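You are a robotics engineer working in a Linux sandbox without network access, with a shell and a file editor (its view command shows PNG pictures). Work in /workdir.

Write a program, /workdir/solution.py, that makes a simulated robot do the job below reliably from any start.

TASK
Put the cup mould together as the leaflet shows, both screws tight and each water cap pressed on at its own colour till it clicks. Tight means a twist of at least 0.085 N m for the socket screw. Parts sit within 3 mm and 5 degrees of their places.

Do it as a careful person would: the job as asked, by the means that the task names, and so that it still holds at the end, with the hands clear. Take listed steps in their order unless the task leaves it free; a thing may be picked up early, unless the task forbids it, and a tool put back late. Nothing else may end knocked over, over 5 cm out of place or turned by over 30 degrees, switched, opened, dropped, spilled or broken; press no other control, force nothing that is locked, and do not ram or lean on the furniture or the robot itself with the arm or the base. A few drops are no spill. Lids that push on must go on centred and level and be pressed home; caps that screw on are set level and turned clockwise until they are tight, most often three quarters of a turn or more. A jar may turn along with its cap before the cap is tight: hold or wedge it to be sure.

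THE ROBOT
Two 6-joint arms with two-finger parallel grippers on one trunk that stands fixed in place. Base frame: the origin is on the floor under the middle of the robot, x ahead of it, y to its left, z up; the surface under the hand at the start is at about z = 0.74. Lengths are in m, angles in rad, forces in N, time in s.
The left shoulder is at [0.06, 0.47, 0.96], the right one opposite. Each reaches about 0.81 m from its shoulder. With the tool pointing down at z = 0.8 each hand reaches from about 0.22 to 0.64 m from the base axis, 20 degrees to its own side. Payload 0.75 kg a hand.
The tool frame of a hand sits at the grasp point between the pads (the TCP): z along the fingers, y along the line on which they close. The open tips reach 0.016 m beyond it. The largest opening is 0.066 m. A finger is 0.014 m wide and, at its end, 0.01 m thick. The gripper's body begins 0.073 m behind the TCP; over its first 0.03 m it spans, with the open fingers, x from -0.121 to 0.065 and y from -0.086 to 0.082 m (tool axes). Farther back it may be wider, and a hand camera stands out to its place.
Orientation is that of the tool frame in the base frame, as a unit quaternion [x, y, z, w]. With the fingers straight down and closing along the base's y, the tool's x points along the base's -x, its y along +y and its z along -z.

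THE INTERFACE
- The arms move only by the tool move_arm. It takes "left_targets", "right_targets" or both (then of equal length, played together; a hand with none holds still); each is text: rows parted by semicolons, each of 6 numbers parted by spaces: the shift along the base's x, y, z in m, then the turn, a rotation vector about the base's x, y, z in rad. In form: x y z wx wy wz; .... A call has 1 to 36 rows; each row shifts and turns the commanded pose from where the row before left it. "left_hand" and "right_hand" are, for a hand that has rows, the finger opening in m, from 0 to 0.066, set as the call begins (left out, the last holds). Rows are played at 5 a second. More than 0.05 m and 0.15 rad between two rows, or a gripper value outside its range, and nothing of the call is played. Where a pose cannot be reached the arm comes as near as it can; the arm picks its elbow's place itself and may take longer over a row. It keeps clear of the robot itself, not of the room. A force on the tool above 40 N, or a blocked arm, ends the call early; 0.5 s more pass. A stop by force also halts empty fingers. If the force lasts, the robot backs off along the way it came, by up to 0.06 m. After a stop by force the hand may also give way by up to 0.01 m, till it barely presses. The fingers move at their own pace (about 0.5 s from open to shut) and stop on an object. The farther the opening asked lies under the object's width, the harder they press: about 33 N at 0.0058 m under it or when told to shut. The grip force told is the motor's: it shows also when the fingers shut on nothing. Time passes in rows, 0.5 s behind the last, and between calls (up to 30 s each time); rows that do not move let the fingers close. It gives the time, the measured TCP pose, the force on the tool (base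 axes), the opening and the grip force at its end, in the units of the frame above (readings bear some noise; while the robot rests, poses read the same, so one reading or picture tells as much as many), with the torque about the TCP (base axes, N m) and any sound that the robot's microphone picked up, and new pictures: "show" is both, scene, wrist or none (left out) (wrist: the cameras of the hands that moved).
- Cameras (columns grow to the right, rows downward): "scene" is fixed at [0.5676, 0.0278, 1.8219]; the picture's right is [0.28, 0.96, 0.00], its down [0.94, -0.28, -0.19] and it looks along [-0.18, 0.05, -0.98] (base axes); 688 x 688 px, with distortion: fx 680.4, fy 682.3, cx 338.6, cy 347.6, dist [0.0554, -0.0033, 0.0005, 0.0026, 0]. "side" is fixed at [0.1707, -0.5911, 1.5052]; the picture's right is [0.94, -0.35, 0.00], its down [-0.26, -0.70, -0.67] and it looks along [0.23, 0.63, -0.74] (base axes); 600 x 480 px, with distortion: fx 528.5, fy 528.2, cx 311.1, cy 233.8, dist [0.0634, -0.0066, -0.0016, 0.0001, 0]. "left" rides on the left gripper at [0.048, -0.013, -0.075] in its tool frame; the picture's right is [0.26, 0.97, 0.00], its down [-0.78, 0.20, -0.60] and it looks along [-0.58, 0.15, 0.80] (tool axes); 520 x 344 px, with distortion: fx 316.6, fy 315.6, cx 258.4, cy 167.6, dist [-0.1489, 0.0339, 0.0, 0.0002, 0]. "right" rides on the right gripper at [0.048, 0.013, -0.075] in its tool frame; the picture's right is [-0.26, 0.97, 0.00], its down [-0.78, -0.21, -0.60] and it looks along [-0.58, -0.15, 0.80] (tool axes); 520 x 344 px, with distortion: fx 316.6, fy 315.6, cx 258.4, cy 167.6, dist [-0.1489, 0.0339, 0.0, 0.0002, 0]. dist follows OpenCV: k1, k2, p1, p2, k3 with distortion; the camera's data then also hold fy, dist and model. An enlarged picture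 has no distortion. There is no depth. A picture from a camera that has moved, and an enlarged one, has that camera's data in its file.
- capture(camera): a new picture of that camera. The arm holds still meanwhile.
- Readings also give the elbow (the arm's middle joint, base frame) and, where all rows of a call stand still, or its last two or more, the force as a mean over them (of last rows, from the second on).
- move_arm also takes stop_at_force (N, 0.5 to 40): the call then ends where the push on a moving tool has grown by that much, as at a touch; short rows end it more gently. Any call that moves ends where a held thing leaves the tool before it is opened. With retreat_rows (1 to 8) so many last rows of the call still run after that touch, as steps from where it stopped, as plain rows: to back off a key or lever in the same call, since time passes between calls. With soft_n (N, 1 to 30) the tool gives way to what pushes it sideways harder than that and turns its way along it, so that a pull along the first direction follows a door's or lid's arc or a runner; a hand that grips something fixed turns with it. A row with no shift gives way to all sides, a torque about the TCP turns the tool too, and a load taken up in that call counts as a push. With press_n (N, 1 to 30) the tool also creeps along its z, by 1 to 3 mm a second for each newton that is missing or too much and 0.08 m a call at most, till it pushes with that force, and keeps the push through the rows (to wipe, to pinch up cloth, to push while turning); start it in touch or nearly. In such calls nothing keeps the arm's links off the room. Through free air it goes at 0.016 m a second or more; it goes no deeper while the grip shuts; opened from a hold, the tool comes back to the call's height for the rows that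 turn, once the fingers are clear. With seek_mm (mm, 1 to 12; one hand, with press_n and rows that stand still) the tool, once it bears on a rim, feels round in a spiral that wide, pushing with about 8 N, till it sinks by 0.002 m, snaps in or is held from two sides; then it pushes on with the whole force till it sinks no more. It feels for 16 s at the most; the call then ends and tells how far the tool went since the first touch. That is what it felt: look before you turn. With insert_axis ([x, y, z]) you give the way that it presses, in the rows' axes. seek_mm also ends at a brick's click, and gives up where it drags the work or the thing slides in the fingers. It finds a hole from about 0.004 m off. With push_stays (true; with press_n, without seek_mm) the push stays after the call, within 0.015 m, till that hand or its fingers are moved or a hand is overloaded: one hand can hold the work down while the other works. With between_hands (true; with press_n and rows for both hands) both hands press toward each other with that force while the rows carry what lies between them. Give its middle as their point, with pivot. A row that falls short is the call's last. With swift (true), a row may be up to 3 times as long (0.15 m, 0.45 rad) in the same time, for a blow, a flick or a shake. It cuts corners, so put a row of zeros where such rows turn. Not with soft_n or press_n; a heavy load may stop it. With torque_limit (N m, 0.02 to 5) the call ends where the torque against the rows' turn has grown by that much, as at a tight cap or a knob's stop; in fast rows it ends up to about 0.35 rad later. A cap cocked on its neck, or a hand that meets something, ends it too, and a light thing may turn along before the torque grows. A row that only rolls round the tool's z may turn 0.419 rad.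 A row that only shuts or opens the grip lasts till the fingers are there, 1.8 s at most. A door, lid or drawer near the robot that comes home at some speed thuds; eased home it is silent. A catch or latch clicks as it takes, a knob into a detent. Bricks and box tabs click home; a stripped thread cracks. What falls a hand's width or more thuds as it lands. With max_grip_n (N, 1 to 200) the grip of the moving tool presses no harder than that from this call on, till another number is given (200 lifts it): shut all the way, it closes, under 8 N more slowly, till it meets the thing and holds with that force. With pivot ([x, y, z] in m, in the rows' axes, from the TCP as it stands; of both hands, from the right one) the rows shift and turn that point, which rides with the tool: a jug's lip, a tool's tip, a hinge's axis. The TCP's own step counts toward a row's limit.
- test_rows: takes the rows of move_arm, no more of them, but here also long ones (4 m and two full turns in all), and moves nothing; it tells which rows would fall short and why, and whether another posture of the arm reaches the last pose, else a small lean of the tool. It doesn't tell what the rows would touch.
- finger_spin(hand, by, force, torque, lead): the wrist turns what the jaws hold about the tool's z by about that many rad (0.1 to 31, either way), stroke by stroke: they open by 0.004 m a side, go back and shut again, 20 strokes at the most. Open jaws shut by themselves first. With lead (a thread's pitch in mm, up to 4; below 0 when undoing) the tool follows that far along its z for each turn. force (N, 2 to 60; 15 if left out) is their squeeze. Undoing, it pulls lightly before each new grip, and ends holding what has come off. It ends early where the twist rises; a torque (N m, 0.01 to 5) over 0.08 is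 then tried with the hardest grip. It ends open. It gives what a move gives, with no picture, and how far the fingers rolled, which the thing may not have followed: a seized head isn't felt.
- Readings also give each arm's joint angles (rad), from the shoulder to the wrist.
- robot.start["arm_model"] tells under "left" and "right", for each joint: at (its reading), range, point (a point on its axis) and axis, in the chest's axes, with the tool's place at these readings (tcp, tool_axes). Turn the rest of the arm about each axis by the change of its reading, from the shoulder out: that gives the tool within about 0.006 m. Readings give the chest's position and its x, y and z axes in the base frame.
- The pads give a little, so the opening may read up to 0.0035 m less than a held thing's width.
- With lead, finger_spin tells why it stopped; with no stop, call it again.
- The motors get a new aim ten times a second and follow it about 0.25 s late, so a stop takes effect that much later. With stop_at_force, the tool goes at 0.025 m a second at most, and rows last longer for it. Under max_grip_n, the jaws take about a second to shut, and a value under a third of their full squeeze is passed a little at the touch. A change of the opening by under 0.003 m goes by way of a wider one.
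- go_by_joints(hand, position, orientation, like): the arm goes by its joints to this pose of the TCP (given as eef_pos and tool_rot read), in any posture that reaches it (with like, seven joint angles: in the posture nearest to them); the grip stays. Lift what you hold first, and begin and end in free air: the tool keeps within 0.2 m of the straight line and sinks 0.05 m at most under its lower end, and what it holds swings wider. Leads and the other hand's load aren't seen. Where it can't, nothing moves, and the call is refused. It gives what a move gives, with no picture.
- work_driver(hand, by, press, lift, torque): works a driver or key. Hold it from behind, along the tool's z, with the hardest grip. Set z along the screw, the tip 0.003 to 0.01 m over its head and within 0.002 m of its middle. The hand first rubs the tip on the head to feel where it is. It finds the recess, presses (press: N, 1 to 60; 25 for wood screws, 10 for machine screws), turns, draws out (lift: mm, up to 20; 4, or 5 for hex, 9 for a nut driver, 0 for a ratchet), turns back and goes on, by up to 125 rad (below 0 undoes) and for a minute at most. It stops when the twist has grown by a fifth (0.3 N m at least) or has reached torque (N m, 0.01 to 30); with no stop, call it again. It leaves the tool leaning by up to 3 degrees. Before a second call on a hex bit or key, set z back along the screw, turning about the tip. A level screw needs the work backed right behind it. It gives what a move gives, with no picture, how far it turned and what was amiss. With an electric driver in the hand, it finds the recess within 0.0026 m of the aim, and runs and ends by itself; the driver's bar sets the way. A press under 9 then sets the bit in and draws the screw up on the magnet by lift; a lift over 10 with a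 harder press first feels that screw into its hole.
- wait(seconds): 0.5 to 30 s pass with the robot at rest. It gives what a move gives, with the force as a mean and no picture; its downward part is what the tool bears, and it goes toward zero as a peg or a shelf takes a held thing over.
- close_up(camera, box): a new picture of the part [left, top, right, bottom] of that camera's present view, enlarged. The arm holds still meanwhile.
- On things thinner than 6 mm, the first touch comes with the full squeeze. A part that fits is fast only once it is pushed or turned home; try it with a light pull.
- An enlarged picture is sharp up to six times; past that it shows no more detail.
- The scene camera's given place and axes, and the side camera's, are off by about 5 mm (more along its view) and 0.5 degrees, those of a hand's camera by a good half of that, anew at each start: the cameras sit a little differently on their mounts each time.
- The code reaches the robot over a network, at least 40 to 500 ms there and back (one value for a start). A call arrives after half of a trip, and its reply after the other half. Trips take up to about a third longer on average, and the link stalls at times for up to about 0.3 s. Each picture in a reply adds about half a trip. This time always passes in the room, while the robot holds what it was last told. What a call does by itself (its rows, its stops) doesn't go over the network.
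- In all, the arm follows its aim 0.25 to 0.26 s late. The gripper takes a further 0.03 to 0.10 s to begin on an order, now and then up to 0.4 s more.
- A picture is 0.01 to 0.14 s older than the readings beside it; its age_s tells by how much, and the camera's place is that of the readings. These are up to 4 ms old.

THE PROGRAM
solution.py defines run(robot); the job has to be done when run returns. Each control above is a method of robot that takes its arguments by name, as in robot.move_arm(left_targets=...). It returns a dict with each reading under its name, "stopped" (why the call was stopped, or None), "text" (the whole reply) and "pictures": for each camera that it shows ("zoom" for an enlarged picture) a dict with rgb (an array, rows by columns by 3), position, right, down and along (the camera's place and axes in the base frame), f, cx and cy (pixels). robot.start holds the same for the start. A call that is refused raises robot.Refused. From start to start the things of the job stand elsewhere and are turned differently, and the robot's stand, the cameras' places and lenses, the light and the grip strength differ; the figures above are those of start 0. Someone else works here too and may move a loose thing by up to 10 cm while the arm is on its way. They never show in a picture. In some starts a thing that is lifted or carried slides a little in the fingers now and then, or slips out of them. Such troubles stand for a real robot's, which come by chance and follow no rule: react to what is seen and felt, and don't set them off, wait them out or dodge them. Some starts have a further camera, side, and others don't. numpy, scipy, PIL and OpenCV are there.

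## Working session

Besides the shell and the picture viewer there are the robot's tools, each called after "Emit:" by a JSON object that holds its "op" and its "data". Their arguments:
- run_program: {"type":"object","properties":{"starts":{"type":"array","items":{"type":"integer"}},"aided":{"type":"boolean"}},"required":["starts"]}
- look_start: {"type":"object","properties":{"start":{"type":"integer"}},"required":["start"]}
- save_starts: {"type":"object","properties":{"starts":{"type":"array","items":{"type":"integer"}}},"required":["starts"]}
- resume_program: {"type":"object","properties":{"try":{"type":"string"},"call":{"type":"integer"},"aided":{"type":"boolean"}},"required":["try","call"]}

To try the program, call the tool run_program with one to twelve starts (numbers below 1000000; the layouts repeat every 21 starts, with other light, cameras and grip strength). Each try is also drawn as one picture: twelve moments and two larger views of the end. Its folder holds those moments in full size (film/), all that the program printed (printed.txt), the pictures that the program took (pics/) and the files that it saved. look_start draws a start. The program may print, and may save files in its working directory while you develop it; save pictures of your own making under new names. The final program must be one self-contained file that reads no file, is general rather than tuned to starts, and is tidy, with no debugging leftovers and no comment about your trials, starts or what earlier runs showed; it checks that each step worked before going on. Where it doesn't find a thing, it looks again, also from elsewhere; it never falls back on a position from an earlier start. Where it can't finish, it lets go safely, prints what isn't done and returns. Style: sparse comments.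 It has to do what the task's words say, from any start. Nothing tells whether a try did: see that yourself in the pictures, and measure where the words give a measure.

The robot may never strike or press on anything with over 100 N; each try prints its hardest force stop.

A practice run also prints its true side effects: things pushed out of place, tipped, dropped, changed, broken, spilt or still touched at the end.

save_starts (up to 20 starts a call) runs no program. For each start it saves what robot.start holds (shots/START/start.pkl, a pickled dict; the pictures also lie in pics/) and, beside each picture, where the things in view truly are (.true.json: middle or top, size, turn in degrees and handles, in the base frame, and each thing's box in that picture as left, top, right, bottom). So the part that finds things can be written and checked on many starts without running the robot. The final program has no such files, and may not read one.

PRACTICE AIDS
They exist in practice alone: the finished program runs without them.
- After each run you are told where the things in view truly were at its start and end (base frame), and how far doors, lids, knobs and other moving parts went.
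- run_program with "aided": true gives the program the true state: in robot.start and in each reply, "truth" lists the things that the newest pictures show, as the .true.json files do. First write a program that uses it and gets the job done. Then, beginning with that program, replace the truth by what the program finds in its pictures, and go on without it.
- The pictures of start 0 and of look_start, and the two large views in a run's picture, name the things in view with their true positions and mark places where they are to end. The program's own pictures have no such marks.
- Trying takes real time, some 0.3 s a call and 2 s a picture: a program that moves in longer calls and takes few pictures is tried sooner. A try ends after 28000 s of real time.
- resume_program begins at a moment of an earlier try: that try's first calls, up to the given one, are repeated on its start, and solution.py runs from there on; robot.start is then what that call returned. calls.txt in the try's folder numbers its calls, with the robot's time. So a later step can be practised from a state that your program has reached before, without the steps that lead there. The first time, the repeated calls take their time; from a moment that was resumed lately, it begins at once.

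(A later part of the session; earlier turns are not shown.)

```bash
cd /workdir; dev/L 018_start6 | grep -n "screw\|tighten" | head -20; dev/L 018_start6 | awk '/\] screw /{f=1} /tighten/{f=0} f' | grep -v "locate\|top " | cut -c1-150 | head -90
```

```text
19:[24 p16 73s 136r] still there screw 0.6 1.0 [0.5 0.3]
20:[24 p16 73s 136r] still there screw 0.45 0.82 [-0. 0.4]
30:[24 p16 73s 136r] still there screw 0.53 1.0 [-0.6 -0.2]
36:[24 p16 73s 136r] still there screw 0.56 0.6 [ 1.4 -0.3]
37:[24 p16 73s 136r] still there screw 0.0 0.0 [0. 0.]
42:[24 p16 73s 136r] still there screw 0.42 1.0 [-1.4 -0.8]
60:[36 p21 114s 186r] still there screw 0.49 1.0 [ 0.1 -0.3]
61:[36 p21 114s 186r] still there screw 0.0 0.0 [0. 0.]
67:[36 p21 114s 187r] still there screw 0.53 0.44 [0.6 0.5]
68:[36 p21 114s 187r] still there screw 0.46 1.0 [-0.1 -0.6]
78:[36 p21 114s 187r] still there screw 0.42 1.0 [-1.1 0.7]
220:[176 p57 407s 504r] still there screw 0.53 1.0 [ 0.1 -1.3]
228:[178 p58 412s 509r] still there screw 0.6 1.0 [ 0.7 -0.7]
229:[178 p58 412s 509r] still there screw 0.48 0.87 [-0.1 -1.1]
237:[180 p59 420s 515r] still there screw 0.45 1.0 [-0.4 0.8]
250:[191 p69 427s 534r] still there screw 0.75 1.0 [0. 0.]
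251:[191 p69 427s 535r] still there screw 0.73 1.0 [0.2 0.1]
492:[410 p126 838s 1000r] screw left 8.0 [array([ 0.458, -0.655, 0.024, 0.055, 0.036, 0. ]), array([ 1.484, -0.655, 0.024, 0.055, 0.025, 0. ])] [0.5579 0.1073 0.74 ] [0.4508 0.1383 0.81 ] True
494:[412 p127 847s 1007r] seen screw 0.64 [ 0.1 -0.1 -0. ]
496:[414 p128 850s 1011r] seen screw 0.6 [ 0.3 0.1 -0. ]
[410 p126 838s 1000r] screw left 8.0 [array([ 0.458, -0.655, 0.024, 0.055, 0.036, 0. ]), array([ 1.484, -0.655, 0.024, 0.055, 0.025, 0. ])] [0.5579 0.
[412 p127 847s 1007r] seen screw 0.64 [ 0.1 -0.1 -0. ]
[414 p128 850s 1011r] seen screw 0.6 [ 0.3 0.1 -0. ]
[419 p128 859s 1019r] at grasp 4 [ 0.7 0.1 0.5 3. -5.9 2.7]
[420 p128 860s 1020r] gripped 0.0086 21.2 [-0.3 0.6 -2.2 3.4 -3.7 2.9]
[421 p128 864s 1025r] lifted 0.0086 [9.2, -6.6, -0.5]
[422 p129 864s 1026r] wide 0.52 0.55 [ 0.7 -0.5 0.3 2.2 2.7 0. ]
[422 p129 864s 1026r] in hand 0.52 [0.72 0.02 0.31] [ 0.01 -0.13 0. ]
[424 p130 868s 1031r] in hand 0.57 [ 1.2 -0.07 0.12] [-0.04 -0.23 -0. ]
[426 p131 870s 1034r] in hand 0.57 [ 1.27 -0.13 -0.02] [-0.09 -0.13 -0. ]
[426 p131 870s 1035r] hover [ 0.09 -0.2 19.12 0.1 0.24 0.04]
[426 p131 870s 1035r] ready [ 0.09 -0.2 19.12 0.1 0.24 0.04]
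[427 p131 872s 1037r] touch [ 0.3 0.97 11.95 -0.1 0.07 0.18] [1.2, -0.4, 2.3]
[428 p131 876s 1046r] rubbed [-2.56 1.06 5.99 -0.21 0.82 0.32] [0.6, -0.7, 1.5]
[429 p132 876s 1048r] wide 0.4 0.6 [ -0. 0. 0.1 -45. -59. 0.2]
[429 p132 876s 1048r] in hand 0.6 [ 2.71 -0.13 0.29] [-0.11 -4.38 -0. ]
[429 p132 876s 1048r] now at [ 0.06 1.02 8.04 -0.25 -3.32 0.29]
[430 p132 879s 1055r] down [-0.39 0.69 0.45 -0.09 -0.3 -0.15] [-6.9, 5.5, 4.1]
[431 p132 880s 1059r] pressed 6 [-0.17 0.68 0.8 -0.07 -0.08 -0.15] [-7.1, 6.2, 8.7]
[432 p133 880s 1060r] in hand 0.57 [ 2.89 -0.12 0.29] [-0.11 -4.03 -0. ]
[432 p133 880s 1061r] sits [ 0.36 0.61 0.44 -0.12 0.27 -0.15]
[436 p134 886s 1069r] placed screw 0.62 [0.3 0.1 0.1 0.2 4. 0. ]
[437 p134 889s 1072r] screw left 36.0 [array([ 1.203, -0.524, 0.024, 0.055, 0.036, 0. ]), array([ 1.757, -1.179, 0.024, 0.055, 0.025, 0. ])] [0.6483 0
[439 p135 894s 1076r] seen screw 0.52 [-0.4 -0.9 -0. ]
[441 p136 897s 1079r] seen screw 0.51 [-0.6 1. -0. ]
[448 p136 909s 1087r] at grasp 6 [ 0.1 -0.2 0.4 -3.9 -11.4 4.7]
[449 p136 910s 1088r] gripped 0.0077 21.4 [ 0.4 -0.7 -0.1 -10.4 -16.8 5.8]
[450 p136 915s 1092r] lifted 0.0077 [8.1, -6.1, -1.5]
[451 p137 915s 1094r] wide 0.33 0.61 [ 1.5 -1.1 0.5 -31.7 -53. 0.2]
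[451 p137 915s 1094r] in hand 0.61 [ 3.35 -0.19 0.44] [-0.07 -3.54 0. ]
[453 p138 919s 1098r] in hand 0.69 [ 4.04 -0.19 0.01] [-0.05 -3.56 0. ]
[455 p139 922s 1101r] in hand 0.66 [ 4.28 -0.14 -0.18] [-0.03 -3.32 0. ]
[455 p139 922s 1101r] hover [-0.97 -0.2 18.26 0.04 0.34 0.05]
[459 p139 928s 1106r] ready [ 1.11 1.85 19.42 0.27 -0.73 0.18]
[460 p139 930s 1107r] touch [ 0.21 0.82 15.9 -0.07 -0.34 0.15] [-5.0, 4.3, 1.3]
[461 p139 934s 1114r] rubbed [ 0.99 0.91 10.55 -0.11 0.03 0.04] [1.7, -0.6, 2.1]
[462 p140 934s 1115r] wide 0.55 0.59 [ 0.2 0.1 0.8 -4.2 -3. 0. ]
[462 p140 934s 1115r] in hand 0.55 [ 3.91 -0. -0.15] [ 0.03 -2.93 0.01]
[462 p140 934s 1115r] now at [ 0.39 1.23 10.27 -0.08 0.52 0.02]
[463 p140 938s 1122r] rubbed [-2.07 -0.69 7.52 -0.46 0.97 -0.37] [-1.9, 0.6, 1.0]
[464 p141 938s 1123r] wide 0.48 0.54 [ 0.2 -0.2 6. -18.7 -7.9 0.2]
[464 p141 938s 1123r] in hand 0.54 [4.3 0.07 5.96] [ 0.04 -4.09 0.01]
[464 p141 938s 1124r] now at [-0.98 -0.08 13.54 -0.5 -0.17 -0.25]
[465 p141 943s 1128r] rubbed [-0.78 -0.31 13.67 -0.36 -0.25 -0.61] [-2.2, 1.8, 1.0]
[466 p142 943s 1129r] in hand 0.55 [4.74 0.14 5.91] [ 0.05 -4.99 0.01]
[466 p142 943s 1129r] now at [-0.46 0.16 13.27 -0.4 -1.11 -0.46]
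[468 p143 945s 1133r] wide 0.54 0.73 [-0.5 1. -4.6 -7.4 -2.8 0. ]
[468 p143 945s 1133r] in hand 0.73 [4.18 0.08 1.23] [ 0.03 -5.44 0.01]
[468 p143 945s 1133r] hover [ 0.23 -0.79 15.99 -0.32 -0.85 -0.4 ]
[472 p143 952s 1139r] ready [-0.63 0.58 18.37 0.04 -0.47 0.1 ]
[473 p143 953s 1140r] touch [ 0.46 1.32 15.58 -0.1 -0.22 0.25] [-6.2, 5.7, 0.6]
[474 p143 957s 1149r] rubbed [ 0.93 1.69 15.29 -0.21 0.04 0.31] [-3.5, 3.1, 4.7]
[475 p144 957s 1150r] in hand 0.74 [5.38 0.15 0.96] [ 0.07 -6.83 0.01]
[475 p144 957s 1151r] now at [ 2.55 2.08 15.06 -0.13 -1.38 0.31]
[476 p144 962s 1161r] rubbed [-1.18 1.83 12.99 -0.69 -0.51 0.2 ] [-2.6, 2.6, 6.6]
[477 p145 962s 1162r] wide 0.4 0.62 [ 0.4 -0.8 0.4 -126.5 -53.5 1.8]
[477 p145 962s 1162r] in hand 0.62 [9.28 0.18 2.26] [ 0.08 -14.7 0.01]
[477 p145 962s 1163r] now at [ 2.67 1.98 14.17 -0.66 -8.37 0.22]
[479 p146 965s 1168r] in hand 0.63 [9.19 0.2 2.23] [ 0.08 -14.69 0.01]
[479 p146 965s 1169r] hover [ 1.07 0.34 20.37 -0.04 -0.35 -0.09]
[483 p146 971s 1174r] ready [ 0.99 -0.75 18.04 -0.16 0.04 -0.21]
[484 p146 972s 1177r] touch [ 1.39 0.41 14.07 0.1 -0.08 -0.08] [1.0, -0.6, 5.1]
[485 p146 976s 1190r] rubbed [-7.49 0.66 5.79 -0.51 1.56 0.05] [-3.8, 4.6, 4.7]
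[486 p147 976s 1192r] wide 0.23 0.41 [ 0.3 -0.6 0.4 -131. -55. 1.5]
[486 p147 976s 1192r] in hand 0.41 [12.66 0.22 4.1 ] [ 0.08 -22.83 0.02]
[486 p147 976s 1192r] now at [-4.82 -0.29 5.72 -0.35 -6.54 0.03]
[487 p147 980s 1206r] down [-0.89 2.1 1.76 -0.02 -0.25 0.13] [-10.1, 9.9, 1.2]
[488 p147 981s 1211r] down [-0.53 0.32 -0.32 -0.02 -0.09 -0.32] [-7.9, 7.9, -0.2]
[489 p147 982s 1216r] pressed 6 [-0.63 1.41 0.2 0.24 0.02 -0.4 ] [-7.1, 7.7, 2.9]
[490 p148 982s 1218r] wide 0.43 0.42 [-0. 0.1 0.1 54.7 22.4 0.2]
[490 p148 982s 1218r] in hand 0.43 [12.64 0.21 3.92] [ 0.08 -22.35 0.02]
[490 p148 982s 1218r] sits [-0.29 -0.24 0.54 0.56 0.44 -0.64]
[490 p148 982s 1218r] NOTE slow fit screw 5
[494 p149 988s 1230r] placed screw 0.64 [-0.2 -0.2 -0.8 4.2 -0.7 -0. ]
```

```bash
cd /workdir; cat dev/geo.py | head -80; cat dev/x_tight.py; cat dev/sheet.py; tail -30 runs/018_start6/printed.txt | cut -c1-250; ls runs/018_start6 runs/018_start6/pics | head -30; cat runs/018_start6/*.txt | grep -i "twist\|turns" | head
```

```text
import pickle,sys
exec(''.join(open(f).read() for f in ('dev/head.py','src/kin.py','src/shapes.py','src/parts.py','src/vision.py','src/find.py','src/world.py','dev/log.py','src/arm.py','src/plan.py','src/order.py')))
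np.set_printoptions(precision=4,suppress=True,linewidth=160)
def fitgen(view,solids,T,basis,others=(),reaches=(12,8,5,3,2,2,2)):
    for reach in reaches:
        E=outline(view,solids,T,others,3); uv,n=pixels_and_normals(view,E,T); d,w=nearest_edges(view,uv,n,reach)
        def mv(x): return pose(rot(x[3:])@T[:3,:3],T[:3,3]+x[:3])
        J=np.stack([((pixels_and_normals(view,E,mv(np.eye(6)[b]*1e-5))[0]-uv)*n).sum(1)/1e-5 for b in basis],1)
        x=np.zeros(len(basis))
        for it in range(5):
            ww=w/(1+((d-J@x)/(reach/4))**2); x=np.linalg.lstsq(J*np.sqrt(ww)[:,None],d*np.sqrt(ww),rcond=None)[0]
        X=np.zeros(6); X[list(basis)]=x; T=mv(X)
    return T
def coarse(view,solids,T,R=60,others=()):
    E=outline(view,solids,T,others,4); uv,n=pixels_and_normals(view,E,T)
    gx=cv2.Sobel(view.img,-1,1,0)/8; gy=cv2.Sobel(view.img,-1,0,1)/8
    S=np.zeros((2*R+1,2*R+1)); maps={}
    for (u,v),m in zip(uv.round().astype(int),n):
        b=int(round(np.arctan2(m[1],m[0])/np.pi*8))%8
        if b not in maps:
            c,s=np.cos(b*np.pi/8),np.sin(b*np.pi/8); r=np.maximum(np.linalg.norm(gx*c+gy*s,axis=2)-np.linalg.norm(gx*s-gy*c,axis=2),0)
            maps[b]=np.pad(cv2.GaussianBlur(r/(r+6),(0,0),1.5),R)
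        S+=maps[b][v:v+2*R+1,u:u+2*R+1]
    j,i=np.unravel_index(S.argmax(),S.shape)
    return np.array([i-R,j-R])
def shift_plane(view,T,duv):
    p=T[:3,3]; J=np.stack([(view.project(p+e*1e-4)-view.project(p))/1e-4 for e in np.eye(3)[:2]],1)
    return pose(T[:3,:3],p+np.r_[np.linalg.solve(J,duv),0])
def draw(view,items,scale=1,crop=None,others=()):
    im=cv2.resize(view.rgb,None,fx=scale,fy=scale,interpolation=cv2.INTER_CUBIC)
    for k,(solids,T) in enumerate(items):
        E=outline(view,solids,T,[b for j,b in enumerate(items) if j!=k]+list(others),4/scale); uv=pixels_and_normals(view,E,T)[0]
        for u,v in (uv+.5)*scale-.5: cv2.circle(im,(int(u*16),int(v*16)),12,(0,255,0),-1,cv2.LINE_AA,4)
    if crop is not None:
        (u,v),h=crop; u,v=int(u*scale),int(v*scale); im=np.pad(im,((h,h),(h,h),(0,0)))[v:v+2*h,u:u+2*h]
    return im
NAME={'copper core':'core','brass stripper ring':'ring','guide pillar':'pillar','steel cavity insert':'insert','socket screw':'screw','sprue bush':'bush','wide locating ring':'collar','blue water cap':'blue cap','blue stripper plate':'stripper','thick cavity plate':'cavity','black runner plate':'runner'}
def dimfit(build,p0,obs,prior=1.0,reaches=(10,8,6,5,4,3,3,2,2),verbose=True):
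    """obs: list of [view,T,sigma6,others]"""
    names=list(p0); x=np.array([p0[k] for k in names],float); x0=x.copy(); T0=[o[1].copy() for o in obs]
    acc=[np.zeros(6) for o in obs]
    for reach in reaches:
        rows=[];res=[];ws=[]
        for k,o in enumerate(obs):
            view,T,sig=o[:3]; others=o[3] if len(o)>3 else []
            own=apply(inv(T),view.T[:3,3]); S=build(**dict(zip(names,x)))
            steps=[3*np.linalg.norm(own-(s.lo+s.hi)/2)/view.f[0] for s in S]
            def allc(x): return np.vstack([c for s,st in zip(build(**dict(zip(names,x))),steps) for c in s.curves(own,st)])
            E=allc(x); X=apply(T,E[:,:3]); seen=view.within(view.project(X))&~hidden(X,view.T[:3,3],[(S,T),*others])
            E=E[seen]; uv,n=pixels_and_normals(view,E,T); d,w=nearest_edges(view,uv,n,reach)
            J=np.zeros((len(E),len(x)+6*len(obs)))
            for i in range(len(x)):
                for eps in (1e-4,-1e-4):
                    xx=x.copy(); xx[i]+=eps; E2=allc(xx)
                    if len(E2)==len(seen): break
                J[:,i]=((pixels_and_normals(view,E2[seen],T)[0]-uv)*n).sum(1)/eps
            for b in range(6):
                e=np.eye(6)[b]*1e-6
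                J[:,len(x)+6*k+b]=((pixels_and_normals(view,E,pose(rot(e[3:])@T[:3,:3],T[:3,3]+e[:3]))[0]-uv)*n).sum(1)/1e-6
            rows.append(J);res.append(d);ws.append(w)
        J=np.vstack(rows);d=np.concatenate(res);w=np.concatenate(ws)
        sig=np.r_[np.ones(len(x))*prior,np.concatenate([o[2] for o in obs])]; off=np.r_[x-x0,np.concatenate(acc)]
        u=np.zeros(J.shape[1])
        for it in range(6):
            ww=w/(1+((d-J@u)/(reach/4))**2)
            H=(J*ww[:,None]).T@J+np.diag(1/sig**2); u=np.linalg.solve(H,J.T@(ww*d)-off/sig**2)
        x=x+u[:len(x)]
        for k,o in enumerate(obs):
            e=u[len(x)+6*k:][:6]; acc[k]+=e; o[1]=pose(rot(e[3:])@o[1][:3,:3],o[1][:3,3]+e[:3])
    sd=np.sqrt(np.diag(np.linalg.inv(H)))
    if verbose: print(' '.join(f'{k}={v:.2f}({s:.2f})' for k,v,s in zip(names,x,sd)),'rms',np.sqrt((ww*(d-J@u)**2).sum()/ww.sum()).round(2))
    return dict(zip(names,x))
SIG=np.array([.02,.02,.006,.01,.01,.05])
def toolT(r,side): return pose(Rotation.from_quat(r[side+'_tool_rot']).as_matrix(),r[side+'_eef_pos'])
import json,glob
def truth(i):
    seen={}
    for f in glob.glob(f'shots/{i%21}/pics/*.true.json'):
        for x in json.load(open(f))['things']: seen[(x['name'],tuple(x['centre']))]=x
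    return [(NAME[x['name']],pose(rz(np.radians(x['yaw'])),[*x['centre'][:2],x['foot_top_z'][0]])) for x in seen.values()]


def experiment(job, arm, screw, hold, yaws):
    if hold.lean > 0.01 or hasattr(job, "tested"):
        return
    job.tested = True
    p, yaw = np.r_[screw.T[:2, 3], TABLE], yaws[len(yaws) // 2 - 2]

    def at(tip, x=0.0012):
        R = tool_rot(yaw)
        return pose(R, p + (0.084 + tip + 0.0153) * UP - R[:, 0] * x)

    def roll(tag, angle, n, **k):
        q0 = arm.q
        try:
            if k.get("swift"):
                axis = arm.aim[:3, 2] * angle / n
                arm.aim = arm.aim @ pose(rz(angle))
                arm.call(job.robot.move_arm, **{arm.side + "_targets": ";".join(["0 0 0 %.5f %.5f %.5f" % tuple(axis)] * n + ["0 0 0 0 0 0"] * 2)}, swift=True)
                if arm.reading["stopped"]:
                    arm.lose_aim()
            else:
                arm.play([arm.aim @ pose(rz(angle * (i + 1) / n)) for i in range(n)] + [arm.aim @ pose(rz(angle))] * 3, **k)
            s = "ran"
        except Stop as e:
            s = "STOP"
        log("  roll", tag, k, s, ((arm.q - q0) * 1e3).round(), arm.read("wrist_torque"), arm.width, arm.read("gripper_force"),
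            "lag", round((ik(arm.side, arm.aim) - arm.q)[5] * 1e3, 1))

    arm.line(at(0.014), 0.02)
    for k in ["open", {}, "open", {}] + [{"torque_limit": l} for l in (0.04, 0.06, 0.08, 0.1, 0.12)] + [0.06, 0.085, 0.11, 0.15, None, {"swift": True}, {}, "end"]:
        view = job.sight(arm, screw)
        DATA.append((f"before {k}", screw.turned, screw.T.copy(), view, arm.enlarge(view, apply(screw.T, 0.024 * UP), 0.03)))
        if k == "end":
            break
        try:
            arm.line(at(0.003), 0.004)
            arm.settle(at(0.0013), p + 0.087 * UP, np.array([0.0006, 0.0006, 0.0005, 0.02, 0.02, 0.05]), 6)
            e = (inv(arm.tool()) @ np.r_[p + 0.09 * UP, 1])[:3] * 1e3
            if k == "open":
                roll("open", 0.5, 10)
            elif isinstance(k, dict):
                arm.relax(0)
                roll(f"at {e.round(1)}", 0.8 if k.get("swift") else 0.5, 2 if k.get("swift") else 10, **k)
            else:
                arm.relax()
                arm.call(job.robot.finger_spin, hand=arm.side, by=0.8, force=60, lead=0.01, **({"torque": k} if k else {}))
                log("  spin", k, e.round(1), arm.reading["stopped"], arm.reading.get("fingers rolled"))
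                arm.lose_aim()
        except Stop as s:
            log("  stop", s)
        arm.relax(0.024)
        arm.line(raised(arm.tool(), 0.012), 0.006, free=False)
        arm.line(at(0.014), 0.02)


Job.experiment = experiment


def run(robot):
    LOGFILE.append(open("log.txt", "w"))
    robot = Counted(robot)
    try:
        job = Job(robot)
        WORLD.append(job.world)
        job.work()
    except Exception:
        traceback.print_exc(file=LOGFILE[0])
        NOTES.append(traceback.format_exc()[-300:])
    log("NOTE end")
    dump()
    LOGFILE[0].close()
    print("\n".join(NOTES[-14:]))
import sys,cv2,numpy as np,glob
# sheet.py cols scale run:picindex ...   (picindex = pN of the log)
cols,scale=int(sys.argv[1]),float(sys.argv[2])
ims=[]
for a in sys.argv[3:]:
    if ':' in a: run,a=a.split(':')
    fs=sorted((f for f in glob.glob(f'runs/{run}/pics/*.png') if '/000_' not in f),key=lambda f:int(f.split('/')[-1].split('_')[0]))
    im=cv2.imread(fs[int(a)-1]); H,W=int(344*scale),int(520*scale)
    k=min(H/im.shape[0],W/im.shape[1]); im=cv2.resize(im,None,fx=k,fy=k,interpolation=cv2.INTER_AREA if k<1 else cv2.INTER_CUBIC)[:H,:W]; im=np.pad(im,((0,H-im.shape[0]),(0,W-im.shape[1]),(0,0)))
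    cv2.putText(im,run[4:]+' '+a,(4,16),0,.55,(0,255,255),2); ims.append(im)
while len(ims)%cols: ims.append(ims[0]*0)
cv2.imwrite('my/z.png',np.vstack([np.hstack(ims[i:i+cols]) for i in range(0,len(ims),cols)]))
[172 p56 400s 497r] TROUBLE the left arm was stopped: stopped in row 15 (left hand): the held thing left the tool; the commanded p
[490 p148 982s 1218r] NOTE slow fit screw 5
[966 p243 1871s 2360r] TROUBLE the collar is not where it was
[1126 p285 2173s 2955r] NOTE slow fit blue cap 3
[1132 p286 2191s 2970r] NOTE end
runs/018_start6:
calls.txt
film.png
log.pkl
log.txt
printed.txt
solution.pyls: cannot access 'runs/018_start6/pics': No such file or directory
```

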